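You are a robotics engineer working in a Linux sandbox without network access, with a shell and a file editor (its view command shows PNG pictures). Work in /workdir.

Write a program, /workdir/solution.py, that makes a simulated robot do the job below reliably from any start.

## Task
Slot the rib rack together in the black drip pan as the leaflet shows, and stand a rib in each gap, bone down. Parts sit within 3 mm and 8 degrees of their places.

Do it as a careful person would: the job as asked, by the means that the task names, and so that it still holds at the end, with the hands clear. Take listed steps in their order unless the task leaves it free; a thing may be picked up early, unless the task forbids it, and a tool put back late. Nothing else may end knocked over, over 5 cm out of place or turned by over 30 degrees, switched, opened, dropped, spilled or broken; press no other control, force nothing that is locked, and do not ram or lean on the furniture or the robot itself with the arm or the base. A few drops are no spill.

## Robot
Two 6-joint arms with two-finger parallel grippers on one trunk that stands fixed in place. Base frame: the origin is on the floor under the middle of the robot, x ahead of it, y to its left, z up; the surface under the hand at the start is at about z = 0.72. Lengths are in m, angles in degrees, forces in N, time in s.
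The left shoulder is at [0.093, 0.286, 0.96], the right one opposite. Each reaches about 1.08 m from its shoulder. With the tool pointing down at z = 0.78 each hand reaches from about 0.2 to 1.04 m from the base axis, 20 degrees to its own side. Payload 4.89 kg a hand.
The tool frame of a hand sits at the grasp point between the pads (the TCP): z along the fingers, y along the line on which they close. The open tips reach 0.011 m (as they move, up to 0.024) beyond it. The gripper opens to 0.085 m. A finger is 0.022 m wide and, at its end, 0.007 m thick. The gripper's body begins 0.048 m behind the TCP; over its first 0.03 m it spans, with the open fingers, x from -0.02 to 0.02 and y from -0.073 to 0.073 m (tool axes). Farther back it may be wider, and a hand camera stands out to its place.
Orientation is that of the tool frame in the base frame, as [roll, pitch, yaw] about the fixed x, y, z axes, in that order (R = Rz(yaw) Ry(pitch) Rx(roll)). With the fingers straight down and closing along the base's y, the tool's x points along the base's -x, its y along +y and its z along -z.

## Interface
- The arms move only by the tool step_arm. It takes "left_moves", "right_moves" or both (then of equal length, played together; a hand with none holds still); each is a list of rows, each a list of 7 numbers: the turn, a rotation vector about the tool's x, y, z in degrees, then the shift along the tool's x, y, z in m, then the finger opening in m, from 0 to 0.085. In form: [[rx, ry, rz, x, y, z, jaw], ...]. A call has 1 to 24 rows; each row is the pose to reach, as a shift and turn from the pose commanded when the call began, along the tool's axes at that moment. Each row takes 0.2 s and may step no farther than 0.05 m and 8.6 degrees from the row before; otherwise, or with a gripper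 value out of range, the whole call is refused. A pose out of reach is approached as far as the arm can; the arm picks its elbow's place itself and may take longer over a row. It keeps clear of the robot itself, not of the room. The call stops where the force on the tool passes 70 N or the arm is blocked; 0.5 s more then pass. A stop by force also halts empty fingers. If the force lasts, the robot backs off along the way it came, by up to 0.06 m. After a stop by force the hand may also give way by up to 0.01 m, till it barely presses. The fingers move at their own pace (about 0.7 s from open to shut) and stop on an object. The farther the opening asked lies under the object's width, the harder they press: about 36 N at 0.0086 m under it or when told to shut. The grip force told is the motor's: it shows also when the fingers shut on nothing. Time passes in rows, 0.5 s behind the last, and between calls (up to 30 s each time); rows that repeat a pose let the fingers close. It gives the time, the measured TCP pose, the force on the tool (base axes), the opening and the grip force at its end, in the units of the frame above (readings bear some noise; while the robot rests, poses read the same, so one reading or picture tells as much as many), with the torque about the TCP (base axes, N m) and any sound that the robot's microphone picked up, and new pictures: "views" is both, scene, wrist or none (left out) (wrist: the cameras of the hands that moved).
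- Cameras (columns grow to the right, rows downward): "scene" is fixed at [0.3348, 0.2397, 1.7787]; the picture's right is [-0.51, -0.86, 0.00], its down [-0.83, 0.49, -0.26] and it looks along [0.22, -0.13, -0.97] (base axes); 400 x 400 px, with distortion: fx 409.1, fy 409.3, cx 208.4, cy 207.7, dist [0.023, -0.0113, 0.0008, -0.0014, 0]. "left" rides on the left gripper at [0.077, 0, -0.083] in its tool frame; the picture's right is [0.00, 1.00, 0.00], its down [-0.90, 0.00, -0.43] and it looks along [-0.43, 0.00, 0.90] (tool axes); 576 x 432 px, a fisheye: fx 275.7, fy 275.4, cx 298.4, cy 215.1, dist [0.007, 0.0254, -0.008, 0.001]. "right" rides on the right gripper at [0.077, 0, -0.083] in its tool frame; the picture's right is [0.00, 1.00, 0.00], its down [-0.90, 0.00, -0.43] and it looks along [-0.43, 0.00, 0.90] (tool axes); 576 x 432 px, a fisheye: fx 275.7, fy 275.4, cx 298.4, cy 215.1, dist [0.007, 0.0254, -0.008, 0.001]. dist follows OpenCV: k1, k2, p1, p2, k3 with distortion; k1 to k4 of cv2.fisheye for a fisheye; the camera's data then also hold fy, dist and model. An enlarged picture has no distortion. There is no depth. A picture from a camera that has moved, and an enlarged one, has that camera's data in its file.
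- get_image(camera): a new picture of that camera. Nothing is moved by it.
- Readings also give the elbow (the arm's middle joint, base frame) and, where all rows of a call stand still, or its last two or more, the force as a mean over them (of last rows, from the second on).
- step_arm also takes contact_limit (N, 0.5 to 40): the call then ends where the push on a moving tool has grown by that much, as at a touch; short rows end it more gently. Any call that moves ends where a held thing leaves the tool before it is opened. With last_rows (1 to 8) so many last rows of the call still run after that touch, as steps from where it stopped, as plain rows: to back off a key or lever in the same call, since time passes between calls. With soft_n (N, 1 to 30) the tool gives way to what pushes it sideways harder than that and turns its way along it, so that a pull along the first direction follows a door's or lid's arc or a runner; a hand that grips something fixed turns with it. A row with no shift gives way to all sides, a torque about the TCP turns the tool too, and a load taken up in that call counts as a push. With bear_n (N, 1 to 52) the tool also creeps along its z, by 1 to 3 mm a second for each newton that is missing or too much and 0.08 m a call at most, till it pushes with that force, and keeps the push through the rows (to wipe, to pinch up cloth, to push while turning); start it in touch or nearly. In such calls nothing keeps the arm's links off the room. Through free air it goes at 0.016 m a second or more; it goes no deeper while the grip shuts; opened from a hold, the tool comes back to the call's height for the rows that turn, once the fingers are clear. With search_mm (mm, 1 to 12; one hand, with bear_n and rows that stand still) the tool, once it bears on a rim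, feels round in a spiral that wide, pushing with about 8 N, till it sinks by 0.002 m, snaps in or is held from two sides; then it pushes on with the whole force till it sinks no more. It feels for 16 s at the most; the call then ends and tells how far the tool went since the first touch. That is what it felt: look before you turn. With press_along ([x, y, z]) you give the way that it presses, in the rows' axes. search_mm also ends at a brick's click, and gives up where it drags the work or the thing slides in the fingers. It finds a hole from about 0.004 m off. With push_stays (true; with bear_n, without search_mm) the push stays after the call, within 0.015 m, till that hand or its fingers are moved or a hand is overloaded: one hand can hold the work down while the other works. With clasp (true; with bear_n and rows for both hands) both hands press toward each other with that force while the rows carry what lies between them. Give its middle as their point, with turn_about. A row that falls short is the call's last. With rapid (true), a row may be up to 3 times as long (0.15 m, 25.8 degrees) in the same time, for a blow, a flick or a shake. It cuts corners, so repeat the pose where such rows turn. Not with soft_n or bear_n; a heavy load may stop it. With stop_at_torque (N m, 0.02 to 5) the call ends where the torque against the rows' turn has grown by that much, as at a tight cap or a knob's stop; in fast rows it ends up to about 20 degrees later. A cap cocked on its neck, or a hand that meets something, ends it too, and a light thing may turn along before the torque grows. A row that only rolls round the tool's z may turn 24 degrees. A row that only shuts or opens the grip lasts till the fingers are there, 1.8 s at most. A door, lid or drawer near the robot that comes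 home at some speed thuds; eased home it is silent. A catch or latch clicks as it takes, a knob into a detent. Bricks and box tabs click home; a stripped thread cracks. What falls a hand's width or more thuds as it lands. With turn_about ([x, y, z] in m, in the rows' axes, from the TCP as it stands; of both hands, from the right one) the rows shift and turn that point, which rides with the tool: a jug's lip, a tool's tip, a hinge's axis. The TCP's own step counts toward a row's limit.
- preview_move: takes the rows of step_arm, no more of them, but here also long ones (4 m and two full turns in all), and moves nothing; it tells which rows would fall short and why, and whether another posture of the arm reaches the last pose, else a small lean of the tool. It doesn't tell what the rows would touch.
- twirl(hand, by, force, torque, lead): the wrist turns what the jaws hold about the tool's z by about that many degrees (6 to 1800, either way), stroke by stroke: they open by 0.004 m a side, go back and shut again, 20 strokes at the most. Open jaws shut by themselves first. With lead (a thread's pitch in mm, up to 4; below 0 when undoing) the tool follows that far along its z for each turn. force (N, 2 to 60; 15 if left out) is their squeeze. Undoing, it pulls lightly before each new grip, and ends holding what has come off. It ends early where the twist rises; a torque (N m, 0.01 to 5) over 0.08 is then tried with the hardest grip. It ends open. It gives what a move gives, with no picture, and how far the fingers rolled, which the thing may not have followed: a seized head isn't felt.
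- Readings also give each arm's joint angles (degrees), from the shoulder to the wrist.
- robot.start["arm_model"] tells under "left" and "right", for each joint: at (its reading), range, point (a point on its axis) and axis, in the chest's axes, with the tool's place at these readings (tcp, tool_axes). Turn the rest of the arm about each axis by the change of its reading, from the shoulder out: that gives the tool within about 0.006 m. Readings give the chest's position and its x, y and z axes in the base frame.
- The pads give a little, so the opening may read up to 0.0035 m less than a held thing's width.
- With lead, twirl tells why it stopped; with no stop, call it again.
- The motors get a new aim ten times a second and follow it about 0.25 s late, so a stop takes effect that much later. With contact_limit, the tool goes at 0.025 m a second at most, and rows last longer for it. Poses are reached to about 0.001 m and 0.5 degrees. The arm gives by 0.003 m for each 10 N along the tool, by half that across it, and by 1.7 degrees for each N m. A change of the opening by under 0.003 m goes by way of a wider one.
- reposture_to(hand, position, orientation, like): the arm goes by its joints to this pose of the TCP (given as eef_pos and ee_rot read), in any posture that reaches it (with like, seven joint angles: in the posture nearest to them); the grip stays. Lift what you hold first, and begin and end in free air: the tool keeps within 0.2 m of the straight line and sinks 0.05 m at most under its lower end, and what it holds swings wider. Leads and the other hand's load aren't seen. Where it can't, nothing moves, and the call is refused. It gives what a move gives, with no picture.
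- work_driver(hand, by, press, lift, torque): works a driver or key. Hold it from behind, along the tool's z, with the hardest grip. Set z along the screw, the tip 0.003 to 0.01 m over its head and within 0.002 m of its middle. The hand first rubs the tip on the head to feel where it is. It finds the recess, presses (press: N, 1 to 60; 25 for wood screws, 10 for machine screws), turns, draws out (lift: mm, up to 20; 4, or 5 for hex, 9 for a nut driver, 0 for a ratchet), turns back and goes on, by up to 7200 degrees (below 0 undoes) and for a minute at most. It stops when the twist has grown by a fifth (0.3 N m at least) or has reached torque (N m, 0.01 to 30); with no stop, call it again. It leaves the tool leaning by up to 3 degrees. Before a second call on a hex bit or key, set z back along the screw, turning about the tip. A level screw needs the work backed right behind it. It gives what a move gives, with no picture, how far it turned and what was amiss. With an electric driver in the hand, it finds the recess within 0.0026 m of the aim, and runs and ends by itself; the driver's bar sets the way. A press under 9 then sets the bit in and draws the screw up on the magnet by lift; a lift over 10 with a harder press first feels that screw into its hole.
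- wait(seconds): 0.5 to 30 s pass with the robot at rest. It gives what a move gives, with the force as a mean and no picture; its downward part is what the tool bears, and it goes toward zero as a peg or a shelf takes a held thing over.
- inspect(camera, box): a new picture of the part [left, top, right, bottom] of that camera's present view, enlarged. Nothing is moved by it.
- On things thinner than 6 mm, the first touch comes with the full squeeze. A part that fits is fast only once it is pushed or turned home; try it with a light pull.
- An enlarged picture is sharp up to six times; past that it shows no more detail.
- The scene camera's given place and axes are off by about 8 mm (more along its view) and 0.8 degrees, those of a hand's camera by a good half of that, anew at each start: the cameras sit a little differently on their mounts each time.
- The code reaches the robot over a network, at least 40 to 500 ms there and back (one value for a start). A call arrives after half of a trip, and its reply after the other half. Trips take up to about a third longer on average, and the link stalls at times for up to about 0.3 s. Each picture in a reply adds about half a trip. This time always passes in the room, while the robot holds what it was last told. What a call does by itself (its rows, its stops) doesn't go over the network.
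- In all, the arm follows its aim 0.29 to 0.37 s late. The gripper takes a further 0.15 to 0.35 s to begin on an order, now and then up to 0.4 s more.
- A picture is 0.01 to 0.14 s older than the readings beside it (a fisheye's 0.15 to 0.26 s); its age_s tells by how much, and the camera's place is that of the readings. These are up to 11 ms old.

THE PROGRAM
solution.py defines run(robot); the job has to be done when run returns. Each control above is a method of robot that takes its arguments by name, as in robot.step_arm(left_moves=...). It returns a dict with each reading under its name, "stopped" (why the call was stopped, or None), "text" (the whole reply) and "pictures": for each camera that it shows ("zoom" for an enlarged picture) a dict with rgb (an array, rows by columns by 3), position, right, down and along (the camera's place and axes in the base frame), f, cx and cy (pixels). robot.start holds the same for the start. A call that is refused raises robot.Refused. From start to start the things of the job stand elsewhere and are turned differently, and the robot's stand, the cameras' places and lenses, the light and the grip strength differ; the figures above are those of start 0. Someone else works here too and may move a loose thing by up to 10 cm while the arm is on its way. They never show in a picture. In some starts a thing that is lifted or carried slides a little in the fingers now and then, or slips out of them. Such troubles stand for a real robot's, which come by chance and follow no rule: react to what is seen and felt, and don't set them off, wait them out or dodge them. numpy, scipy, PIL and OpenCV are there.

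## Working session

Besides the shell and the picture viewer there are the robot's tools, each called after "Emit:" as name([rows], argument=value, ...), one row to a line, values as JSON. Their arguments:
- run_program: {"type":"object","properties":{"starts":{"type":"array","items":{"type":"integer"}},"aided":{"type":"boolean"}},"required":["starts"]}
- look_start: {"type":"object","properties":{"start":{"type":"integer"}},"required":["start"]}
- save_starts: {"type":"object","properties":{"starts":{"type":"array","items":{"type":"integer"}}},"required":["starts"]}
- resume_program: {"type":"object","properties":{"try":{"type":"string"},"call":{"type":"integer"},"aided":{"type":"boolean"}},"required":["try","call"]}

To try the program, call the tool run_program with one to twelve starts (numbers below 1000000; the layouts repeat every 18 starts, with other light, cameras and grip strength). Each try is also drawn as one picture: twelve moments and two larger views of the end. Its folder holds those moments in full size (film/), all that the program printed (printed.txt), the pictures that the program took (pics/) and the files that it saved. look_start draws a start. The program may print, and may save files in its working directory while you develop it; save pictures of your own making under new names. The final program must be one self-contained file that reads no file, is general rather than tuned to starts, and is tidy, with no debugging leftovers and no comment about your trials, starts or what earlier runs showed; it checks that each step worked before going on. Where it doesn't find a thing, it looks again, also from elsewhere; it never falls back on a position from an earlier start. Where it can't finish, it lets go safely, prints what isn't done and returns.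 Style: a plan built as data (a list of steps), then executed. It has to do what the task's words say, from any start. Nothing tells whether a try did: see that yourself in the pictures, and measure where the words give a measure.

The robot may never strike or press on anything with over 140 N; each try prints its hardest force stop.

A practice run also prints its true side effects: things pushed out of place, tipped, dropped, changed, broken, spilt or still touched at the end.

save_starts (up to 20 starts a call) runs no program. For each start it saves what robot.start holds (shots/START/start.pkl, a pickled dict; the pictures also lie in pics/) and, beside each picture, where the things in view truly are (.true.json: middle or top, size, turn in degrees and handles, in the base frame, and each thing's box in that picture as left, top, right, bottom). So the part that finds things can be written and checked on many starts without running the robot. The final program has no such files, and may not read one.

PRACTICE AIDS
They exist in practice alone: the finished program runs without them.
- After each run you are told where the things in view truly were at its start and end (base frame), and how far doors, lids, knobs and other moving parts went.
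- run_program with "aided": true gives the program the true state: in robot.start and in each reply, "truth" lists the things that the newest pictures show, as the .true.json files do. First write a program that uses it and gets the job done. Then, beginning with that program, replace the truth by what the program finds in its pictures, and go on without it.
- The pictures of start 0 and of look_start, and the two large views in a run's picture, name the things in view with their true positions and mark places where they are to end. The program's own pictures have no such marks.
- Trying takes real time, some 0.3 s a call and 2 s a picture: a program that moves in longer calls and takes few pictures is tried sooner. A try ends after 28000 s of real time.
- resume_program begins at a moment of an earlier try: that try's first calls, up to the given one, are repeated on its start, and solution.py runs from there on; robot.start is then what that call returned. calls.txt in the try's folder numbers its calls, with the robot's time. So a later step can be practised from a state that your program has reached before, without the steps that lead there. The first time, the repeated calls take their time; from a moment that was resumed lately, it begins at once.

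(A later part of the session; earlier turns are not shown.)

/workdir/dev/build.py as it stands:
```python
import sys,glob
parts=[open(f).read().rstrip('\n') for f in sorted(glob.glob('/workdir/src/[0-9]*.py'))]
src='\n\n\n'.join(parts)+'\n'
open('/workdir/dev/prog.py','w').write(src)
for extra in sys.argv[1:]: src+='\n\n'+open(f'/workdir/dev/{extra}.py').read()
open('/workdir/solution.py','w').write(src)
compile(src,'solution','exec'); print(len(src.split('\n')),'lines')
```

View /tmp/m1.png

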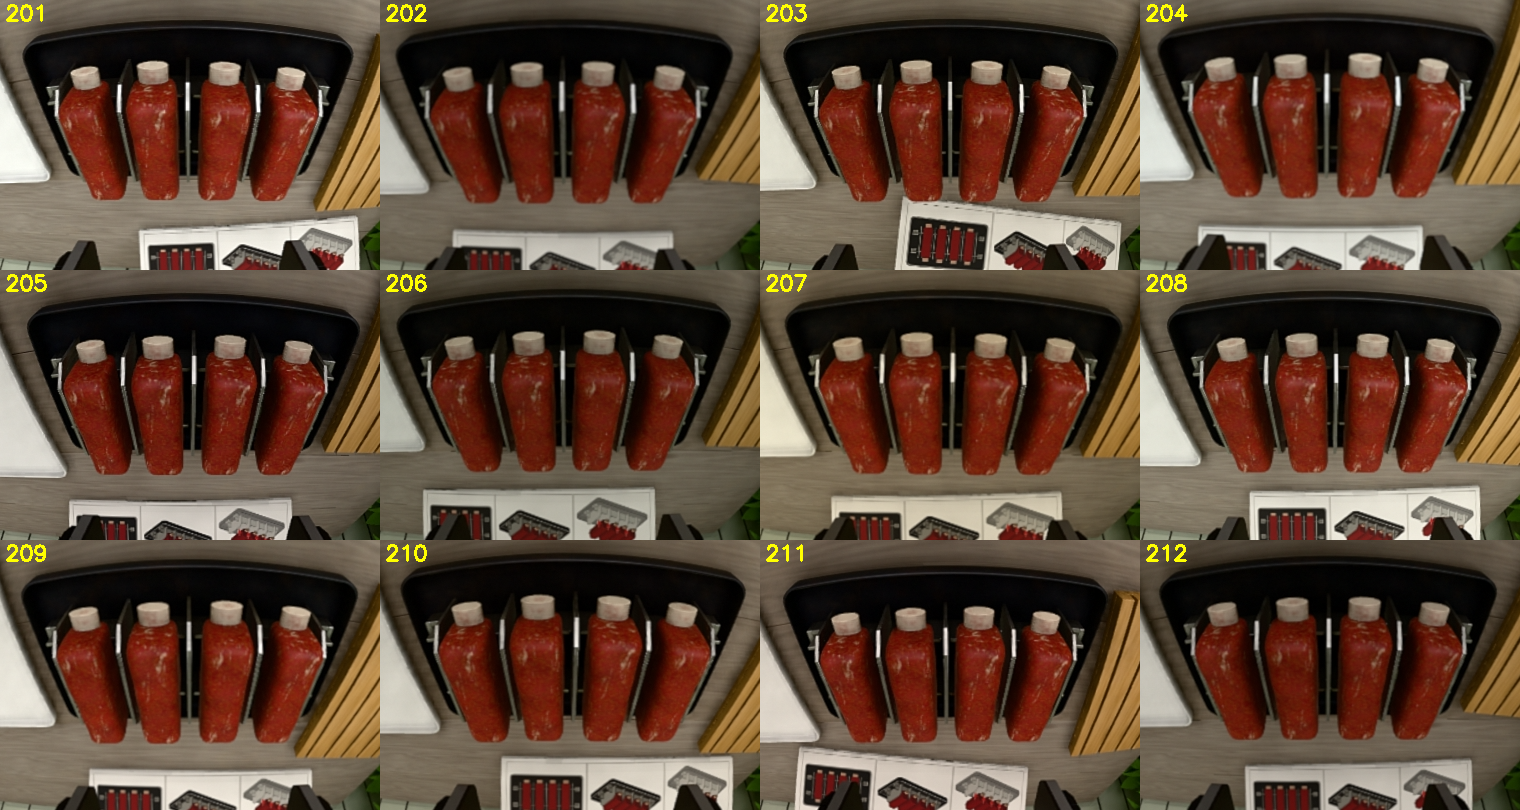

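```bash
cd /workdir/runs; head -c 1500 028_start207/calls.txt; echo; for d in 028_*; do echo $d $(grep -ci -e 'left the' -e thud $d/calls.txt); done
```

```text
1 3.7 s step_arm
2 5.9 s step_arm
3 6.2 s get_image
4 10.3 s step_arm
5 10.8 s get_image
6 14.1 s step_arm
7 14.4 s get_image
8 17.6 s step_arm
9 17.9 s get_image
10 21.8 s step_arm
11 22.1 s get_image
12 25.9 s step_arm
13 26.2 s get_image
14 29.4 s step_arm
15 34.9 s step_arm
16 35.2 s get_image
17 39.4 s step_arm
18 39.7 s get_image
19 43.6 s step_arm
20 44.0 s get_image
21 47.3 s step_arm
22 47.6 s get_image
23 51.6 s step_arm
24 51.9 s get_image
25 55.5 s step_arm
26 55.8 s get_image
27 75.4 s step_arm
28 80.2 s step_arm
29 80.5 s get_image
30 82.9 s step_arm
31 83.2 s get_image
32 85.5 s step_arm
33 85.8 s get_image
34 90.3 s step_arm
35 90.6 s get_image
36 92.8 s step_arm
37 93.1 s get_image
38 95.1 s step_arm
39 95.4 s get_image
40 96.8 s step_arm
41 99.2 s step_arm
42 101.0 s step_arm
43 102.5 s step_arm
44 104.1 s step_arm
45 108.3 s step_arm
46 108.6 s get_image
47 113.0 s step_arm
48 113.4 s get_image
49 115.9 s step_arm
50 116.2 s get_image
51 119.2 s step_arm
52 119.5 s get_image
53 124.1 s step_arm
54 125.5 s step_arm
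55 127.3 s step_arm
56 130.4 s step_arm
57 131.9 s step_arm
58 133.7 s step_arm
59 135.5 s step_arm
60 139.1 s step_arm
61 140.7 s step_arm
62 144.9 s step_arm
63 145.2 s get_image
64 147.4 s step_arm
65 147.7 s get_image
66 149.7 s step_arm
67 150.0 s get_image
68 151.4 s step_arm
69 153.8 s step_arm
70 155.6 s step_arm
71 156.9 s step_arm
72 158.5 s step_arm
73 162.8 s step_arm
74 163.1 s get_image
75 164.5 s step_arm
76 165.9 s step_arm
77 167.
028_start201 0
028_start202 0
028_start203 0
028_start204 0
028_start205 0
028_start206 0
028_start207 0
028_start208 0
028_start209 0
028_start210 0
028_start211 0
028_start212 0
```

View /workdir/runs/028_start207/film.png

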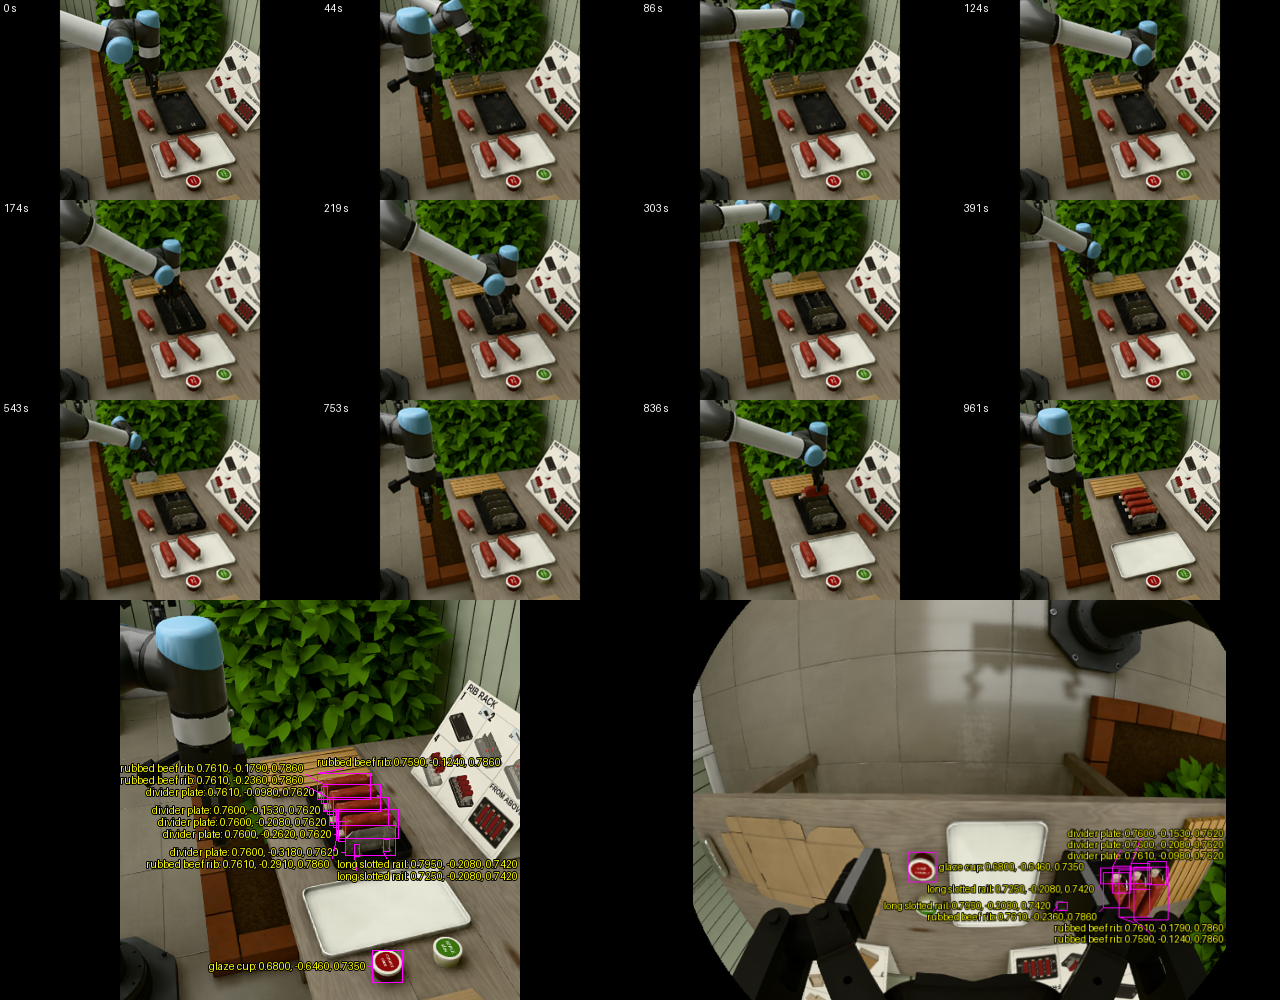

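```bash
cd /workdir; python3 dev/build.py spy; cat dev/brief.py; cat dev/lg.py
```

```text
2153 lines
from lg import *
import os
for pat in sys.argv[1:]:
  for d in sorted(glob.glob('/workdir/runs/'+pat)):
    if not os.path.exists(d+'/log.pkl'): continue
    out=[]
    for e in pickle.load(open(d+'/log.pkl','rb')):
        if 'note' not in e:
            if e.get('stopped') and 'as much as' not in e['stopped'] and 'bear_n' not in e['kw']: out.append(f"!!{e['call']}:{e['stopped'][:30]}")
            continue
        n=e['note']; k=n[0]
        if len(n)>1 and isinstance(n[1],str) and n[1]=='raised': out.append(f"{k}:{n[2][:8]}@{e['call']}")
        elif k=='take': out.append(n[1][0:2]+(n[3] or 'NO')[0].upper()+('' if n[3] else f"@{e['call']}"))
        elif k=='SLIP': out.append(f"SLIP-{n[1]}@{e['call']}")
        elif k=='feel_height' and (n[2] is None or abs(n[2])>0.001): out.append(f"h={n[2] and round(n[2]*1000,1)}@{e['call']}")
        elif k=='work_in' and n[2]>0.0025: out.append(f"w{n[2]*1000:.0f}")
        elif k in('shove','hand_over','set_down'): out.append(f"{k}@{e['call']}")
        elif k=='gather': out.append(f"g({n[2]},{n[3]})")
        elif k=='find_fallen': out.append(f"ff={n[2]}")
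        elif k=='locate_ribs': out.append(f"lr{n[1]}"+''.join(f"/{x[3]}" for x in n[2] if x[3]>10))
        elif k=='crash': out.append('CRASH '+n[1][-100:])
    print(os.path.basename(d),*out)
import pickle,sys,glob,numpy as np
np.set_printoptions(suppress=True,precision=4,linewidth=200)
def L(d): return pickle.load(open(glob.glob(f'/workdir/runs/{d}*')[0]+'/log.pkl','rb'))
def side(e): return 'left' if 'left_moves' in e.get('kw',{}) or e.get('kw',{}).get('camera')=='left' else 'right'
if __name__=='__main__':
    log=L(sys.argv[1]); a,b=(int(sys.argv[2]),int(sys.argv[3])) if len(sys.argv)>3 else (0,-1)
    kind=sys.argv[4] if len(sys.argv)>4 else None; last={}
    for e in log:
        if 'note' in e:
            n=e['note']
            if n[0]=='crash': n=(n[0],n[1][-120:].replace('\n',' '))
            if b<0 or a<=e['call']<=b: print(e['call'],round(e['clock']),*[(np.round(x[:3,3],4) if getattr(x,'shape',0)==(4,4) else round(float(x),4) if isinstance(x,float) else x) for x in n][:6])
            continue
        if e['notes'] or (e.get('stopped') and 'as much as' not in e['stopped']): print('  !!',e['call'],e.get('clock'),[s for s in e['stack'] if s not in('play','move','g','call','_slipping')][:3],e['notes'],(e.get('stopped') or '')[:90])
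        if a<=e['call']<=b:
            s=side(e); st=[x for x in e['stack'] if x not in('play','move','g','call','_slipping','run')][:2]
            if s+'_eef_pos' in e: print(e['call'],e['clock'],s[0],*st,e[s+'_eef_pos'],e[s+'_ee_rot'],'w',e[s+'_width'],'F',e[s+'_force'],'STOP' if e['stopped'] else '',end=' ')
            else: print(e['call'],'pic',s[0],*st,end=' ')
            if kind:
                now={tuple(t['centre'])+(t['yaw'],t['tilt']) for t in e['truth'] if kind in t['name']}
                print(*[x for x in now if x not in last],end=''); last.update(dict.fromkeys(now))
            print()
```

Emit:
run_program(starts=[207,208,210,213,214,215,216,217,218,225,243,227], aided=true)

```text
start 207: the program ran to its end; ended at 689 s after 350 calls; force stops 0; side effects: none; picture: runs/029_start207/film.png
truly, at the start (base frame, m): long slotted rail middle [0.722, -0.011, 0.746], turned 2.0 degrees; long slotted rail middle [0.721, 0.024, 0.746], turned 2.0 degrees; divider plate middle [0.643, 0.055, 0.76], turned 2.0 degrees; divider plate middle [0.795, 0.062, 0.76], turned 2.0 degrees; divider plate middle [0.642, 0.09, 0.76], turned 2.0 degrees; divider plate middle [0.794, 0.097, 0.76], turned 2.0 degrees; divider plate middle [0.64, 0.125, 0.76], turned 2.0 degrees; rubbed beef rib middle [0.626, -0.498, 0.75], turned -87.0 degrees; rubbed beef rib middle [0.589, -0.25, 0.746], turned -76.0 degrees; rubbed beef rib middle [0.721, -0.477, 0.75], turned -72.0 degrees; rubbed beef rib middle [0.946, -0.381, 0.746], turned 96.0 degrees; white rib tray middle [0.731, -0.497, 0.727], turned -89.0 degrees; black drip pan middle [0.76, -0.207, 0.732], turned -90.0 degrees; grooved plate stand middle [0.719, 0.059, 0.73],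 turned -88.0 degrees; glaze cup middle [0.68, -0.646, 0.735], turned -90.0 degrees; slaw cup middle [0.8, -0.646, 0.735], turned -90.0 degrees
truly, at the end (base frame, m): long slotted rail middle [0.795, -0.208, 0.742], turned -90.0 degrees; long slotted rail middle [0.725, -0.208, 0.742], turned -90.0 degrees; divider plate middle [0.76, -0.318, 0.762], turned 0.0 degrees; divider plate middle [0.76, -0.262, 0.762], turned 0.0 degrees; divider plate middle [0.76, -0.208, 0.762], turned 0.0 degrees; divider plate middle [0.76, -0.153, 0.762], turned 0.0 degrees; divider plate middle [0.759, -0.097, 0.762], turned 0.0 degrees; rubbed beef rib middle [0.762, -0.291, 0.786], turned 0.0 degrees; rubbed beef rib middle [0.76, -0.181, 0.786], turned 0.0 degrees; rubbed beef rib middle [0.759, -0.124, 0.786], turned 0.0 degrees; rubbed beef rib middle [0.761, -0.236, 0.786], turned -180.0 degrees; glaze cup middle [0.68, -0.646, 0.735], turned -90.0 degrees
truly, parts that move: brown takeaway box lid flap turns from 90 (shut) to 0 (open) degrees: 0 at the start, 0 to 0 on the way, 0 at the end; brown takeaway box left lid wing turns from 90 (shut) to 0 (open) degrees: 0 at the start, 0 to 0 on the way, 0 at the end

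start 208: the program ran to its end; ended at 906 s after 434 calls; force stops 0; side effects: none; picture: runs/029_start208/film.png
truly, at the start (base frame, m): long slotted rail middle [0.743, 0.249, 0.746], turned -3.0 degrees; long slotted rail middle [0.745, 0.284, 0.746], turned -3.0 degrees; divider plate middle [0.671, 0.323, 0.76], turned -3.0 degrees; divider plate middle [0.823, 0.315, 0.76], turned -3.0 degrees; divider plate middle [0.673, 0.358, 0.76], turned -3.0 degrees; divider plate middle [0.825, 0.35, 0.76], turned -3.0 degrees; divider plate middle [0.675, 0.393, 0.76], turned -3.0 degrees; rubbed beef rib middle [0.649, -0.249, 0.75], turned -88.0 degrees; rubbed beef rib middle [0.923, -0.029, 0.746], turned -106.0 degrees; rubbed beef rib middle [0.789, -0.25, 0.75], turned -89.0 degrees; rubbed beef rib middle [0.859, -0.25, 0.75], turned -92.0 degrees; white rib tray middle [0.754, -0.249, 0.727], turned -90.0 degrees; grooved plate stand middle [0.747, 0.319, 0.73], turned -93.0 degrees; black drip pan middle [0.76, 0.043, 0.732], turned -90.0 degrees; glaze cup middle [0.68, -0.396, 0.735], turned -90.0 degrees; slaw cup middle [0.8, -0.396, 0.735], turned -90.0 degrees
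truly, at the end (base frame, m): long slotted rail middle [0.795, 0.043, 0.742], turned -90.0 degrees; long slotted rail middle [0.725, 0.044, 0.742], turned 90.0 degrees; divider plate middle [0.76, -0.066, 0.762], turned 0.0 degrees; divider plate middle [0.76, 0.098, 0.762], turned 0.0 degrees; divider plate middle [0.76, -0.011, 0.762], turned 0.0 degrees; divider plate middle [0.76, 0.154, 0.762], turned 0.0 degrees; divider plate middle [0.76, 0.043, 0.762], turned 0.0 degrees; rubbed beef rib middle [0.761, 0.127, 0.786], turned 0.0 degrees; rubbed beef rib middle [0.759, -0.039, 0.786], turned 180.0 degrees; rubbed beef rib middle [0.76, 0.017, 0.786], turned 0.0 degrees; rubbed beef rib middle [0.761, 0.072, 0.786], turned 180.0 degrees; brown takeaway box left lid wing middle [0.627, -0.593, 0.721], turned to 0.0 degrees (shut 90.0, open 0.0); brown takeaway box left back ear middle [0.617, -0.705, 0.721], turned to 0.0 degrees (shut 90.0, open 0.0); glaze cup middle [0.68, -0.396, 0.735], turned -90.0 degrees
truly, parts that move: brown takeaway box lid flap turns from 90 (shut) to 0 (open) degrees: 0 at the start, 0 to 0 on the way, 0 at the end; brown takeaway box left lid wing turns from 90 (shut) to 0 (open) degrees: 0 at the start, 0 to 0 on the way, 0 at the end; brown takeaway box left back ear turns from 90 (shut) to 0 (open) degrees: 0 at the start, 0 to 0 on the way, 0 at the end

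start 210: the program ran to its end; ended at 1056 s after 464 calls; force stops 0; side effects: none; picture: runs/029_start210/film.png
truly, at the start (base frame, m): long slotted rail middle [0.812, 0.207, 0.746], turned -2.0 degrees; long slotted rail middle [0.813, 0.242, 0.746], turned -2.0 degrees; divider plate middle [0.738, 0.279, 0.76], turned -2.0 degrees; divider plate middle [0.89, 0.274, 0.76], turned -2.0 degrees; divider plate middle [0.739, 0.314, 0.76], turned -2.0 degrees; divider plate middle [0.891, 0.309, 0.76], turned -2.0 degrees; divider plate middle [0.74, 0.349, 0.76], turned -2.0 degrees; rubbed beef rib middle [0.645, -0.292, 0.75], turned -88.0 degrees; rubbed beef rib middle [0.73, -0.286, 0.75], turned 99.0 degrees; rubbed beef rib middle [0.943, -0.175, 0.746], turned -2.0 degrees; rubbed beef rib middle [0.855, -0.292, 0.75], turned -92.0 degrees; black drip pan middle [0.76, -0.007, 0.732], turned -90.0 degrees; white rib tray middle [0.75, -0.292, 0.727], turned -90.0 degrees; glaze cup middle [0.68, -0.446, 0.735], turned -90.0 degrees
truly, at the end (base frame, m): long slotted rail middle [0.791, -0.007, 0.742], turned 91.0 degrees; long slotted rail middle [0.722, -0.008, 0.742], turned -89.0 degrees; divider plate middle [0.759, -0.117, 0.762], turned 1.0 degrees; divider plate middle [0.755, 0.047, 0.762], turned 1.0 degrees; divider plate middle [0.758, -0.062, 0.762], turned 1.0 degrees; divider plate middle [0.754, 0.102, 0.762], turned 1.0 degrees; divider plate middle [0.756, -0.007, 0.762], turned 1.0 degrees; rubbed beef rib middle [0.756, 0.021, 0.786], turned 1.0 degrees; rubbed beef rib middle [0.754, 0.076, 0.786], turned -179.0 degrees; rubbed beef rib middle [0.76, -0.091, 0.786], turned 1.0 degrees;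 rubbed beef rib middle [0.758, -0.035, 0.786], turned -178.0 degrees; brown takeaway box left lid wing middle [0.627, -0.643, 0.721], turned to 0.0 degrees (shut 90.0, open 0.0); glaze cup middle [0.68, -0.446, 0.735], turned -90.0 degrees; brown takeaway box left back ear middle [0.617, -0.755, 0.721], turned to 0.0 degrees (shut 90.0, open 0.0)
truly, parts that move: brown takeaway box lid flap turns from 90 (shut) to 0 (open) degrees: 0 at the start, 0 to 0 on the way, 0 at the end; brown takeaway box left lid wing turns from 90 (shut) to 0 (open) degrees: 0 at the start, 0 to 0 on the way, 0 at the end; brown takeaway box left back ear turns from 90 (shut) to 0 (open) degrees: 0 at the start, 0 to 0 on the way, 0 at the end

start 213: the program ran to its end; ended at 588 s after 329 calls; force stops 0; side effects: none; picture: runs/029_start213/film.png
truly, at the start (base frame, m): long slotted rail middle [0.704, 0.237, 0.746], turned 0.0 degrees; long slotted rail middle [0.704, 0.272, 0.746], turned 0.0 degrees; divider plate middle [0.628, 0.308, 0.76], turned 0.0 degrees; divider plate middle [0.78, 0.307, 0.76], turned 0.0 degrees; divider plate middle [0.628, 0.343, 0.76], turned 0.0 degrees; divider plate middle [0.78, 0.342, 0.76], turned 0.0 degrees; divider plate middle [0.629, 0.378, 0.76], turned 0.0 degrees; rubbed beef rib middle [0.584, -0.232, 0.75], turned -93.0 degrees; rubbed beef rib middle [0.654, -0.238, 0.75], turned -98.0 degrees; rubbed beef rib middle [0.875, -0.04, 0.746], turned -121.0 degrees; rubbed beef rib middle [0.753, -0.248, 0.75], turned -49.0 degrees; white rib tray middle [0.688, -0.241, 0.727], turned -95.0 degrees; grooved plate stand middle [0.704, 0.307, 0.73], turned -90.0 degrees; black drip pan middle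 [0.71, 0.043, 0.732], turned -90.0 degrees; glaze cup middle [0.63, -0.396, 0.735], turned -90.0 degrees
truly, at the end (base frame, m): long slotted rail middle [0.746, 0.042, 0.742], turned 90.0 degrees; long slotted rail middle [0.676, 0.042, 0.742], turned 90.0 degrees; divider plate middle [0.712, -0.068, 0.762], turned 1.0 degrees; divider plate middle [0.711, -0.013, 0.762], turned 1.0 degrees; divider plate middle [0.711, 0.042, 0.762], turned 0.0 degrees; divider plate middle [0.711, 0.152, 0.762], turned 0.0 degrees; divider plate middle [0.711, 0.097, 0.762], turned 0.0 degrees; rubbed beef rib middle [0.71, 0.014, 0.786], turned 180.0 degrees; rubbed beef rib middle [0.71, 0.069, 0.786], turned 180.0 degrees; rubbed beef rib middle [0.711, -0.041, 0.786], turned 180.0 degrees; rubbed beef rib middle [0.709, 0.125, 0.786], turned 0.0 degrees; brown takeaway box left lid wing middle [0.577, -0.593, 0.721], turned to 0.0 degrees (shut 90.0, open 0.0); brown takeaway box left back ear middle [0.567, -0.705, 0.721], turned to 0.0 degrees (shut 90.0, open 0.0); glaze cup middle [0.63, -0.396, 0.735], turned -90.0 degrees; brown takeaway box lid middle [0.69, -0.596, 0.721], turned to 0.0 degrees (shut 90.0, open 0.0); brown takeaway box lid flap middle [0.69, -0.493, 0.721], turned to 0.0 degrees (shut 90.0, open 0.0)
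truly, parts that move: brown takeaway box lid flap turns from 90 (shut) to 0 (open) degrees: 0 at the start, 0 to 0 on the way, 0 at the end; brown takeaway box left lid wing turns from 90 (shut) to 0 (open) degrees: 0 at the start, 0 to 0 on the way, 0 at the end; brown takeaway box left back ear turns from 90 (shut) to 0 (open) degrees: 0 at the start, 0 to 0 on the way, 0 at the end; brown takeaway box lid turns from 90 (shut) to 0 (open) degrees: 0 at the start, 0 to 0 on the way, 0 at the end

start 214: the program ran to its end; ended at 637 s after 358 calls; force stops 0; side effects: none; picture: runs/029_start214/film.png
truly, at the start (base frame, m): long slotted rail middle [0.804, 0.196, 0.746], turned 5.0 degrees; long slotted rail middle [0.801, 0.23, 0.746], turned 5.0 degrees; divider plate middle [0.722, 0.258, 0.76], turned 5.0 degrees; divider plate middle [0.874, 0.272, 0.76], turned 5.0 degrees; divider plate middle [0.719, 0.293, 0.76], turned 5.0 degrees; divider plate middle [0.87, 0.307, 0.76], turned 5.0 degrees; divider plate middle [0.716, 0.328, 0.76], turned 5.0 degrees; rubbed beef rib middle [0.64, -0.293, 0.75], turned -89.0 degrees; rubbed beef rib middle [0.71, -0.294, 0.75], turned -94.0 degrees; rubbed beef rib middle [0.78, -0.294, 0.75], turned -90.0 degrees; rubbed beef rib middle [0.989, -0.312, 0.746], turned -107.0 degrees; grooved plate stand middle [0.798, 0.265, 0.73], turned -85.0 degrees; white rib tray middle [0.745, -0.294, 0.727], turned -91.0 degrees; black drip pan middle [0.76, -0.007, 0.732], turned -90.0 degrees
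truly, at the end (base frame, m): long slotted rail middle [0.795, -0.007, 0.742], turned 90.0 degrees; long slotted rail middle [0.725, -0.007, 0.742], turned -90.0 degrees; divider plate middle [0.76, -0.117, 0.762], turned 0.0 degrees; divider plate middle [0.76, 0.048, 0.762], turned 0.0 degrees; divider plate middle [0.76, -0.062, 0.762], turned 0.0 degrees; divider plate middle [0.759, 0.102, 0.762], turned 0.0 degrees; divider plate middle [0.76, -0.008, 0.762], turned 0.0 degrees; rubbed beef rib middle [0.76, 0.021, 0.786], turned 0.0 degrees; rubbed beef rib middle [0.761, 0.077, 0.786], turned -180.0 degrees; rubbed beef rib middle [0.76, -0.036, 0.786], turned 0.0 degrees; rubbed beef rib middle [0.759, -0.092, 0.786], turned 180.0 degrees; brown takeaway box left lid wing middle [0.627, -0.643, 0.721], turned to 0.0 degrees (shut 90.0, open 0.0); glaze cup middle [0.68, -0.446, 0.735], turned -90.0 degrees; brown takeaway box left back ear middle [0.617, -0.755, 0.721], turned to 0.0 degrees (shut 90.0, open 0.0)
truly, parts that move: brown takeaway box lid flap turns from 90 (shut) to 0 (open) degrees: 0 at the start, 0 to 0 on the way, 0 at the end; brown takeaway box left lid wing turns from 90 (shut) to 0 (open) degrees: 0 at the start, 0 to 0 on the way, 0 at the end; brown takeaway box left back ear turns from 90 (shut) to 0 (open) degrees: 0 at the start, 0 to 0 on the way, 0 at the end; brown takeaway box lid turns from 90 (shut) to 0 (open) degrees: 0 at the start, 0 to 0 on the way, 0 at the end; brown takeaway box right lid wing turns from 90 (shut) to 0 (open) degrees: 0 at the start, 0 to 0 on the way, 0 at the end

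start 215: the program ran to its end; ended at 731 s after 405 calls; force stops 0; side effects: none; picture: runs/029_start215/film.png
truly, at the start (base frame, m): long slotted rail middle [0.716, 0.207, 0.746], turned -3.0 degrees; long slotted rail middle [0.718, 0.242, 0.746], turned -3.0 degrees; divider plate middle [0.644, 0.281, 0.76], turned -3.0 degrees; divider plate middle [0.795, 0.272, 0.76], turned -3.0 degrees; divider plate middle [0.646, 0.316, 0.76], turned -3.0 degrees; divider plate middle [0.798, 0.307, 0.76], turned -3.0 degrees; divider plate middle [0.648, 0.351, 0.76], turned -3.0 degrees; rubbed beef rib middle [0.684, -0.316, 0.75], turned -101.0 degrees; rubbed beef rib middle [0.913, -0.062, 0.746], turned 101.0 degrees; rubbed beef rib middle [0.808, -0.305, 0.75], turned -88.0 degrees; rubbed beef rib middle [0.865, -0.315, 0.75], turned 95.0 degrees; grooved plate stand middle [0.72, 0.277, 0.73], turned -93.0 degrees; black drip pan middle [0.76, -0.007, 0.732], turned -90.0 degrees; white rib tray middle [0.773, -0.306, 0.727], turned -89.0 degrees
truly, at the end (base frame, m): long slotted rail middle [0.794, -0.007, 0.742], turned 90.0 degrees; long slotted rail middle [0.724, -0.006, 0.742], turned 90.0 degrees; divider plate middle [0.759, -0.116, 0.762], turned 0.0 degrees; divider plate middle [0.759, -0.061, 0.762], turned -1.0 degrees; divider plate middle [0.759, -0.006, 0.762], turned 0.0 degrees; divider plate middle [0.759, 0.104, 0.762], turned 0.0 degrees; divider plate middle [0.759, 0.049, 0.762], turned -1.0 degrees; rubbed beef rib middle [0.759, 0.077, 0.786], turned -180.0 degrees; rubbed beef rib middle [0.761, -0.089, 0.786], turned -179.0 degrees; rubbed beef rib middle [0.759, -0.033, 0.786], turned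 0.0 degrees; rubbed beef rib middle [0.759, 0.022, 0.786], turned 0.0 degrees; brown takeaway box left lid wing middle [0.627, -0.643, 0.721], turned to 0.0 degrees (shut 90.0, open 0.0); glaze cup middle [0.68, -0.446, 0.735], turned -90.0 degrees; brown takeaway box left back ear middle [0.617, -0.755, 0.721], turned to 0.0 degrees (shut 90.0, open 0.0)
truly, parts that move: brown takeaway box lid flap turns from 90 (shut) to 0 (open) degrees: 0 at the start, 0 to 0 on the way, 0 at the end; brown takeaway box left lid wing turns from 90 (shut) to 0 (open) degrees: 0 at the start, 0 to 0 on the way, 0 at the end; brown takeaway box left back ear turns from 90 (shut) to 0 (open) degrees: 0 at the start, 0 to 0 on the way, 0 at the end; brown takeaway box lid turns from 90 (shut) to 0 (open) degrees: 0 at the start, 0 to 0 on the way, 0 at the end

start 216: the program ran to its end; ended at 690 s after 383 calls; force stops 0; side effects: none; picture: runs/029_start216/film.png
truly, at the start (base frame, m): long slotted rail middle [0.68, 0.251, 0.746], turned 2.0 degrees; long slotted rail middle [0.678, 0.286, 0.746], turned 2.0 degrees; divider plate middle [0.601, 0.318, 0.76], turned 2.0 degrees; divider plate middle [0.753, 0.324, 0.76], turned 2.0 degrees; divider plate middle [0.6, 0.353, 0.76], turned 2.0 degrees; divider plate middle [0.752, 0.359, 0.76], turned 2.0 degrees; divider plate middle [0.598, 0.388, 0.76], turned 2.0 degrees; rubbed beef rib middle [0.6, -0.238, 0.75], turned -92.0 degrees; rubbed beef rib middle [0.67, -0.243, 0.75], turned -97.0 degrees; rubbed beef rib middle [0.74, -0.248, 0.75], turned -93.0 degrees; rubbed beef rib middle [0.809, -0.253, 0.75], turned -96.0 degrees; grooved plate stand middle [0.677, 0.321,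 0.73], turned -88.0 degrees; black drip pan middle [0.71, 0.043, 0.732], turned -90.0 degrees; white rib tray middle [0.705, -0.245, 0.727], turned -94.0 degrees; glaze cup middle [0.63, -0.396, 0.735], turned -90.0 degrees; slaw cup middle [0.75, -0.396, 0.735], turned -90.0 degrees
truly, at the end (base frame, m): long slotted rail middle [0.745, 0.041, 0.742], turned 90.0 degrees; long slotted rail middle [0.675, 0.041, 0.742], turned 90.0 degrees; divider plate middle [0.71, -0.07, 0.762], turned 0.0 degrees; divider plate middle [0.71, -0.015, 0.762], turned 0.0 degrees; divider plate middle [0.71, 0.04, 0.762], turned 0.0 degrees; divider plate middle [0.71, 0.151, 0.762], turned 0.0 degrees; divider plate middle [0.71, 0.095, 0.762], turned 0.0 degrees; rubbed beef rib middle [0.71, -0.04, 0.786], turned -180.0 degrees; rubbed beef rib middle [0.711, 0.126, 0.786], turned -180.0 degrees; rubbed beef rib middle [0.71, 0.013, 0.786], turned -179.0 degrees; rubbed beef rib middle [0.711, 0.068, 0.786], turned -180.0 degrees; brown takeaway box left lid wing middle [0.577, -0.593, 0.721], turned to 0.0 degrees (shut 90.0, open 0.0); brown takeaway box left back ear middle [0.567, -0.705, 0.721], turned to 0.0 degrees (shut 90.0, open 0.0); glaze cup middle [0.63, -0.396, 0.735], turned -90.0 degrees; brown takeaway box lid middle [0.69, -0.596, 0.721], turned to 0.0 degrees (shut 90.0, open 0.0); brown takeaway box lid flap middle [0.69, -0.493, 0.721], turned to 0.0 degrees (shut 90.0, open 0.0)
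truly, parts that move: brown takeaway box lid flap turns from 90 (shut) to 0 (open) degrees: 0 at the start, 0 to 0 on the way, 0 at the end; brown takeaway box left lid wing turns from 90 (shut) to 0 (open) degrees: 0 at the start, 0 to 0 on the way, 0 at the end; brown takeaway box left back ear turns from 90 (shut) to 0 (open) degrees: 0 at the start, 0 to 0 on the way, 0 at the end; brown takeaway box lid turns from 90 (shut) to 0 (open) degrees: 0 at the start, 0 to 0 on the way, 0 at the end

start 217: the program ran to its end; ended at 832 s after 403 calls; force stops 0; side effects: none; picture: runs/029_start217/film.png
truly, at the start (base frame, m): long slotted rail middle [0.758, 0.204, 0.746], turned 8.0 degrees; long slotted rail middle [0.754, 0.239, 0.746], turned 8.0 degrees; divider plate middle [0.674, 0.264, 0.76], turned 8.0 degrees; divider plate middle [0.825, 0.284, 0.76], turned 8.0 degrees; divider plate middle [0.669, 0.298, 0.76], turned 8.0 degrees; divider plate middle [0.82, 0.318, 0.76], turned 8.0 degrees; divider plate middle [0.665, 0.333, 0.76], turned 8.0 degrees; rubbed beef rib middle [0.594, -0.134, 0.746], turned -112.0 degrees; rubbed beef rib middle [0.684, -0.3, 0.75], turned -93.0 degrees; rubbed beef rib middle [0.754, -0.3, 0.75], turned -89.0 degrees; rubbed beef rib middle [0.951, -0.247, 0.746], turned 82.0 degrees; white rib tray middle [0.719, -0.3, 0.727], turned -90.0 degrees; grooved plate stand middle [0.749, 0.274, 0.73], turned -82.0 degrees; glaze cup middle [0.68, -0.446, 0.735], turned -90.0 degrees; black drip pan middle [0.76, -0.007, 0.732], turned -90.0 degrees; slaw cup middle [0.8, -0.446, 0.735], turned -90.0 degrees
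truly, at the end (base frame, m): long slotted rail middle [0.795, -0.006, 0.742], turned 90.0 degrees; long slotted rail middle [0.725, -0.006, 0.742], turned -90.0 degrees; divider plate middle [0.76, 0.049, 0.762], turned 0.0 degrees; divider plate middle [0.759, -0.116, 0.762], turned 0.0 degrees; divider plate middle [0.76, -0.061, 0.762], turned 0.0 degrees; divider plate middle [0.76, 0.103, 0.762], turned 0.0 degrees; divider plate middle [0.76, -0.006, 0.762], turned 0.0 degrees; rubbed beef rib middle [0.76, 0.078, 0.786], turned 180.0 degrees; rubbed beef rib middle [0.76, 0.021, 0.786], turned 180.0 degrees; rubbed beef rib middle [0.758, -0.035, 0.786], turned 0.0 degrees; rubbed beef rib middle [0.758, -0.09, 0.786], turned 0.0 degrees; brown takeaway box left lid wing middle [0.627, -0.643, 0.721], turned to 0.0 degrees (shut 90.0, open 0.0); glaze cup middle [0.68, -0.446, 0.735], turned -90.0 degrees; brown takeaway box left back ear middle [0.617, -0.755, 0.721], turned to 0.0 degrees (shut 90.0, open 0.0)
truly, parts that move: brown takeaway box lid flap turns from 90 (shut) to 0 (open) degrees: 0 at the start, 0 to 0 on the way, 0 at the end; brown takeaway box left lid wing turns from 90 (shut) to 0 (open) degrees: 0 at the start, 0 to 0 on the way, 0 at the end; brown takeaway box left back ear turns from 90 (shut) to 0 (open) degrees: 0 at the start, 0 to 0 on the way, 0 at the end

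start 218: the program ran to its end; ended at 902 s after 436 calls; force stops 0; side effects: none; picture: runs/029_start218/film.png
truly, at the start (base frame, m): long slotted rail middle [0.775, 0.209, 0.746], turned 6.0 degrees; long slotted rail middle [0.772, 0.244, 0.746], turned 6.0 degrees; divider plate middle [0.692, 0.271, 0.76], turned 6.0 degrees; divider plate middle [0.844, 0.287, 0.76], turned 6.0 degrees; divider plate middle [0.689, 0.306, 0.76], turned 6.0 degrees; divider plate middle [0.84, 0.321, 0.76], turned 6.0 degrees; divider plate middle [0.685, 0.341, 0.76], turned 6.0 degrees; rubbed beef rib middle [0.569, -0.327, 0.746], turned -85.0 degrees; rubbed beef rib middle [0.727, -0.294, 0.75], turned -96.0 degrees; rubbed beef rib middle [0.946, -0.226, 0.746], turned -90.0 degrees; rubbed beef rib middle [0.867, -0.302, 0.75], turned -95.0 degrees; black drip pan middle [0.76, -0.007, 0.732], turned -90.0 degrees; white rib tray middle [0.762, -0.296, 0.727], turned -93.0 degrees; glaze cup middle [0.68, -0.446, 0.735], turned -90.0 degrees; grooved plate stand middle [0.768, 0.279, 0.73], turned -84.0 degrees; slaw cup middle [0.8, -0.446, 0.735], turned -90.0 degrees
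truly, at the end (base frame, m): long slotted rail middle [0.725, -0.006, 0.742], turned -90.0 degrees; long slotted rail middle [0.795, -0.006, 0.742], turned -90.0 degrees; divider plate middle [0.759, -0.116, 0.762], turned 0.0 degrees; divider plate middle [0.759, 0.05, 0.762], turned 0.0 degrees; divider plate middle [0.759, -0.061, 0.762], turned 0.0 degrees; divider plate middle [0.76, 0.104, 0.762], turned 0.0 degrees; divider plate middle [0.76, -0.006, 0.762], turned 0.0 degrees; rubbed beef rib middle [0.76, -0.032, 0.786], turned 0.0 degrees; rubbed beef rib middle [0.759, 0.021, 0.786], turned 180.0 degrees; rubbed beef rib middle [0.759, -0.089, 0.786], turned 180.0 degrees; rubbed beef rib middle [0.76, 0.078, 0.786], turned 180.0 degrees; brown takeaway box left lid wing middle [0.627, -0.643, 0.721], turned to 0.0 degrees (shut 90.0, open 0.0); glaze cup middle [0.68, -0.446, 0.735], turned -90.0 degrees; brown takeaway box left back ear middle [0.617, -0.755, 0.721], turned to 0.0 degrees (shut 90.0, open 0.0)
truly, parts that move: brown takeaway box lid flap turns from 90 (shut) to 0 (open) degrees: 0 at the start, 0 to 0 on the way, 0 at the end; brown takeaway box left lid wing turns from 90 (shut) to 0 (open) degrees: 0 at the start, 0 to 0 on the way, 0 at the end; brown takeaway box left back ear turns from 90 (shut) to 0 (open) degrees: 0 at the start, 0 to 0 on the way, 0 at the end

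start 225: the program ran to its end; ended at 655 s after 359 calls; force stops 0; side effects: none; picture: runs/029_start225/film.png
truly, at the start (base frame, m): long slotted rail middle [0.722, -0.011, 0.746], turned 2.0 degrees; long slotted rail middle [0.721, 0.024, 0.746], turned 2.0 degrees; divider plate middle [0.643, 0.055, 0.76], turned 2.0 degrees; divider plate middle [0.795, 0.062, 0.76], turned 2.0 degrees; divider plate middle [0.642, 0.09, 0.76], turned 2.0 degrees; divider plate middle [0.794, 0.097, 0.76], turned 2.0 degrees; divider plate middle [0.64, 0.125, 0.76], turned 2.0 degrees; rubbed beef rib middle [0.626, -0.498, 0.75], turned -87.0 degrees; rubbed beef rib middle [0.589, -0.25, 0.746], turned -76.0 degrees; rubbed beef rib middle [0.721, -0.477, 0.75], turned -72.0 degrees; rubbed beef rib middle [0.946, -0.381, 0.746], turned 96.0 degrees; grooved plate stand middle [0.719, 0.059, 0.73], turned -88.0 degrees; black drip pan middle [0.76, -0.207, 0.732], turned -90.0 degrees; white rib tray middle [0.731, -0.497, 0.727], turned -89.0 degrees
truly, at the end (base frame, m): long slotted rail middle [0.795, -0.208, 0.742], turned 90.0 degrees; long slotted rail middle [0.725, -0.207, 0.742], turned 90.0 degrees; divider plate middle [0.759, -0.318, 0.762], turned 0.0 degrees; divider plate middle [0.76, -0.262, 0.762], turned 0.0 degrees; divider plate middle [0.76, -0.207, 0.762], turned 0.0 degrees; divider plate middle [0.76, -0.153, 0.762], turned 0.0 degrees; divider plate middle [0.76, -0.098, 0.762], turned 0.0 degrees; rubbed beef rib middle [0.761, -0.291, 0.786], turned 0.0 degrees; rubbed beef rib middle [0.76, -0.18, 0.786], turned 0.0 degrees; rubbed beef rib middle [0.761, -0.124, 0.786], turned 0.0 degrees;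 rubbed beef rib middle [0.761, -0.235, 0.786], turned -180.0 degrees; glaze cup middle [0.68, -0.646, 0.735], turned -90.0 degrees
truly, parts that move: brown takeaway box lid flap turns from 90 (shut) to 0 (open) degrees: 0 at the start, 0 to 0 on the way, 0 at the end; brown takeaway box left lid wing turns from 90 (shut) to 0 (open) degrees: 0 at the start, 0 to 0 on the way, 0 at the end

start 243: the program ran to its end; ended at 661 s after 339 calls; force stops 0; side effects: none; picture: runs/029_start243/film.png
truly, at the start (base frame, m): long slotted rail middle [0.722, -0.011, 0.746], turned 2.0 degrees; long slotted rail middle [0.721, 0.024, 0.746], turned 2.0 degrees; divider plate middle [0.643, 0.055, 0.76], turned 2.0 degrees; divider plate middle [0.795, 0.062, 0.76], turned 2.0 degrees; divider plate middle [0.642, 0.09, 0.76], turned 2.0 degrees; divider plate middle [0.794, 0.097, 0.76], turned 2.0 degrees; divider plate middle [0.64, 0.125, 0.76], turned 2.0 degrees; rubbed beef rib middle [0.626, -0.498, 0.75], turned -87.0 degrees; rubbed beef rib middle [0.589, -0.25, 0.746], turned -76.0 degrees; rubbed beef rib middle [0.721, -0.477, 0.75], turned -72.0 degrees; rubbed beef rib middle [0.946, -0.381, 0.746], turned 96.0 degrees; grooved plate stand middle [0.719, 0.059, 0.73], turned -88.0 degrees; black drip pan middle [0.76, -0.207, 0.732], turned -90.0 degrees; white rib tray middle [0.731, -0.497, 0.727], turned -89.0 degrees; glaze cup middle [0.68, -0.646, 0.735], turned -90.0 degrees
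truly, at the end (base frame, m): long slotted rail middle [0.795, -0.207, 0.742], turned 90.0 degrees; long slotted rail middle [0.725, -0.207, 0.742], turned -90.0 degrees; divider plate middle [0.76, -0.316, 0.762], turned 0.0 degrees; divider plate middle [0.76, -0.262, 0.762], turned 1.0 degrees; divider plate middle [0.76, -0.207, 0.762], turned 0.0 degrees; divider plate middle [0.759, -0.151, 0.762], turned 0.0 degrees; divider plate middle [0.76, -0.096, 0.762], turned 0.0 degrees; rubbed beef rib middle [0.759, -0.29, 0.786], turned 0.0 degrees; rubbed beef rib middle [0.76, -0.178, 0.786], turned 0.0 degrees; rubbed beef rib middle [0.76, -0.123, 0.786], turned 0.0 degrees; rubbed beef rib middle [0.76, -0.234, 0.786], turned -180.0 degrees; glaze cup middle [0.68, -0.646, 0.735], turned -90.0 degrees
truly, parts that move: brown takeaway box lid flap turns from 90 (shut) to 0 (open) degrees: 0 at the start, 0 to 0 on the way, 0 at the end; brown takeaway box left lid wing turns from 90 (shut) to 0 (open) degrees: 0 at the start, 0 to 0 on the way, 0 at the end

start 227: the program ran to its end; ended at 669 s after 355 calls; force stops 0; side effects: none; picture: runs/029_start227/film.png
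truly, at the start (base frame, m): long slotted rail middle [0.81, 0.09, 0.746], turned -3.0 degrees; long slotted rail middle [0.812, 0.125, 0.746], turned -3.0 degrees; divider plate middle [0.738, 0.164, 0.76], turned -3.0 degrees; divider plate middle [0.89, 0.156, 0.76], turned -3.0 degrees; divider plate middle [0.74, 0.199, 0.76], turned -3.0 degrees; divider plate middle [0.891, 0.191, 0.76], turned -3.0 degrees; divider plate middle [0.742, 0.234, 0.76], turned -3.0 degrees; rubbed beef rib middle [0.618, -0.386, 0.75], turned -89.0 degrees; rubbed beef rib middle [0.931, -0.172, 0.746], turned -91.0 degrees; rubbed beef rib middle [0.719, -0.401, 0.75], turned 59.0 degrees; rubbed beef rib middle [0.848, -0.406, 0.75], turned 91.0 degrees; white rib tray middle [0.723, -0.389, 0.727], turned -91.0 degrees; grooved plate stand middle [0.814, 0.16, 0.73], turned -93.0 degrees; black drip pan middle [0.76, -0.107, 0.732], turned -90.0 degrees; glaze cup middle [0.68, -0.546, 0.735], turned -90.0 degrees; slaw cup middle [0.8, -0.546, 0.735], turned -90.0 degrees
truly, at the end (base frame, m): long slotted rail middle [0.796, -0.103, 0.742], turned -89.0 degrees; long slotted rail middle [0.726, -0.105, 0.742], turned -89.0 degrees; divider plate middle [0.762, -0.214, 0.762], turned 1.0 degrees; divider plate middle [0.761, -0.159, 0.762], turned 1.0 degrees; divider plate middle [0.761, -0.104, 0.762], turned 1.0 degrees; divider plate middle [0.759, -0.049, 0.762], turned 1.0 degrees; divider plate middle [0.759, 0.006, 0.762], turned 1.0 degrees; rubbed beef rib middle [0.762, -0.131, 0.786], turned 1.0 degrees; rubbed beef rib middle [0.763, -0.187, 0.786], turned -179.0 degrees; rubbed beef rib middle [0.76, -0.021, 0.786], turned 1.0 degrees; rubbed beef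 rib middle [0.759, -0.076, 0.786], turned -179.0 degrees; glaze cup middle [0.68, -0.546, 0.735], turned -90.0 degrees; brown takeaway box left lid wing middle [0.627, -0.743, 0.721], turned to 0.0 degrees (shut 90.0, open 0.0)
truly, parts that move: brown takeaway box lid flap turns from 90 (shut) to 0 (open) degrees: 0 at the start, 0 to 0 on the way, 0 at the end; brown takeaway box left lid wing turns from 90 (shut) to 0 (open) degrees: 0 at the start, 0 to 0 on the way, 0 at the end; brown takeaway box lid turns from 90 (shut) to 0 (open) degrees: 0 at the start, 0 to 0 on the way, 0 at the end
```

```bash
cd /workdir; cp dev/good_028.txt solution.py; cd dev; export OMP_NUM_THREADS=1 OPENBLAS_NUM_THREADS=1; python3 brief.py '029_*'; python3 acc.py '029_*'; cat ../runs/029_*/printed.txt
```

```text
029_start207 raR take:Dropped(@72 g(0,0) raR diR w20 diR w6 diR diR w7 diR lr4 lr4 lr4 riR riR riR riR
029_start208 raL raL diL diL diL shove@170 g(0,0) diL shove@210 g(0,0) diL w17 lr4 lr4 riR riR riR riR riR riR shove@396 lr4/14 riL
029_start210 raL raL diR diR diL shove@179 g(0,0) shove@192 g(0,0) diR shove@230 ff=0/0.43 g(0,1) shove@266 ff=1/0.55 g(0,1) diL lr4 lr4 lr4 riR riR riR riR
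029_start213 raL raL diR diR w3 diR diL shove@195 g(0,0) diL lr4 lr4 riR riR riR riR
029_start214 raL raL diR diR diR shove@162 g(0,0) diR shove@200 g(0,0) shove@212 g(0,0) diR lr4 lr4 lr4 riR riR riR riR
029_start215 raL raL diR diR diR diL shove@195 g(0,0) diR w7 lr4 lr4 riR riR riR riR riL riL riL
029_start216 raL raL diR diR w4 diL w3 diL shove@222 g(0,0) diL lr4 riR riR riR riR riR
029_start217 raL raL take:Dropped(@100 !!101:stopped in row 1 (right hand): ff=93/0.72 g(0,1) diR diR diR hand_over@216 diR shove@236 g(0,0) diR lr4 lr4 lr4 riR riR riR riR riR
029_start218 take:Dropped(@43 ff=94/0.66 g(0,1) raL hand_over@122 raR diR diR w4 diL w6 shove@227 g(0,0) diR w25 shove@273 g(0,0) diL lr4 lr4 riR riR riR riR riR
029_start225 raR raR diR h=None@116 ff=0/0.64 g(0,1) diR diR diR diR diR lr4 lr4 lr4 riR riR riR riR
029_start227 raR w3 raR diR diR diR diR diR lr4 lr4 lr4 riR riR riR riR riR
029_start243 raR raR diR diR diR diR diR lr4 lr4 lr4 riR riR riR riR riR
029_start207 true x [-0.89  0.11  1.11  2.11] y [ 1.06 -0.94 -0.94 -0.94] pan [ 0.97 -0.23] rib [ 0.31 -0.36] -0.0
029_start208 true x [ 1.  1.  0. -1.] y [1.06 1.06 1.06 0.06] pan [0.22 0.31] rib [-0.45  0.49] -0.0
029_start210 true x [-2.56 -0.56  1.44  3.44] y [ 0.83  0.83 -0.17 -1.17] pan [1.76 0.57] rib [ 0.68 -0.37] 1.0
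029_start213 true x [-2.11 -1.11 -1.11 -0.11] y [ 0.5 -0.5 -0.5 -0.5] pan [ 0.22 -0.36] rib [0.77 0.07] -0.0
029_start214 true x [ 1.11  0.11  0.11 -0.89] y [ 1.72  0.72 -1.28 -2.28] pan [-0.28 -0.11] rib [-0.39  0.03] -0.0
029_start215 true x [-0. -0. -0.  2.] y [ 0.83  0.83  0.83 -0.17] pan [0.35 0.59] rib [-0.04  0.86] -0.0
029_start216 true x [1. 1. 0. 0.] y [ 2.94 -0.06 -0.06  1.94] pan [ 0.86 -0.16] rib [ 0.46 -0.77] -0.0
029_start217 true x [ 0.11  0.11 -1.89 -1.89] y [ 1.83 -0.17 -1.17 -1.17] pan [1.22 0.05] rib [0.89 0.88] -0.0
029_start218 true x [ 0.33 -0.67  0.33 -0.67] y [ 1.39 -0.61  1.39 -0.61] pan [-0.1   0.61] rib [-0.39  0.04] -0.0
029_start225 true x [1.11 0.11 1.11 1.11] y [ 0.94 -0.06 -0.06 -1.06] pan [0.43 0.05] rib [-0.41 -0.16] -0.0
029_start227 true x [-0.67 -1.67  1.33  2.33] y [ 0.72  0.72  0.72 -0.28] pan [-0.34  0.63] rib [-0.59  0.93] 1.0
029_start243 true x [ 0.11  0.11  0.11 -0.89] y [ 1.17  1.17  0.17 -0.83] pan [0.22 0.49] rib [0.01 0.65] -0.0
40 mean [0.05 0.22 0.41 0.13 0.08 0.17 0.  ] sd [0.96 1.09 0.52 0.46 0.56 0.6  0.  ]
dist [1.22 2.22 2.42 3.11]
rel [-0.34  0.05] [0.53 0.59]
```

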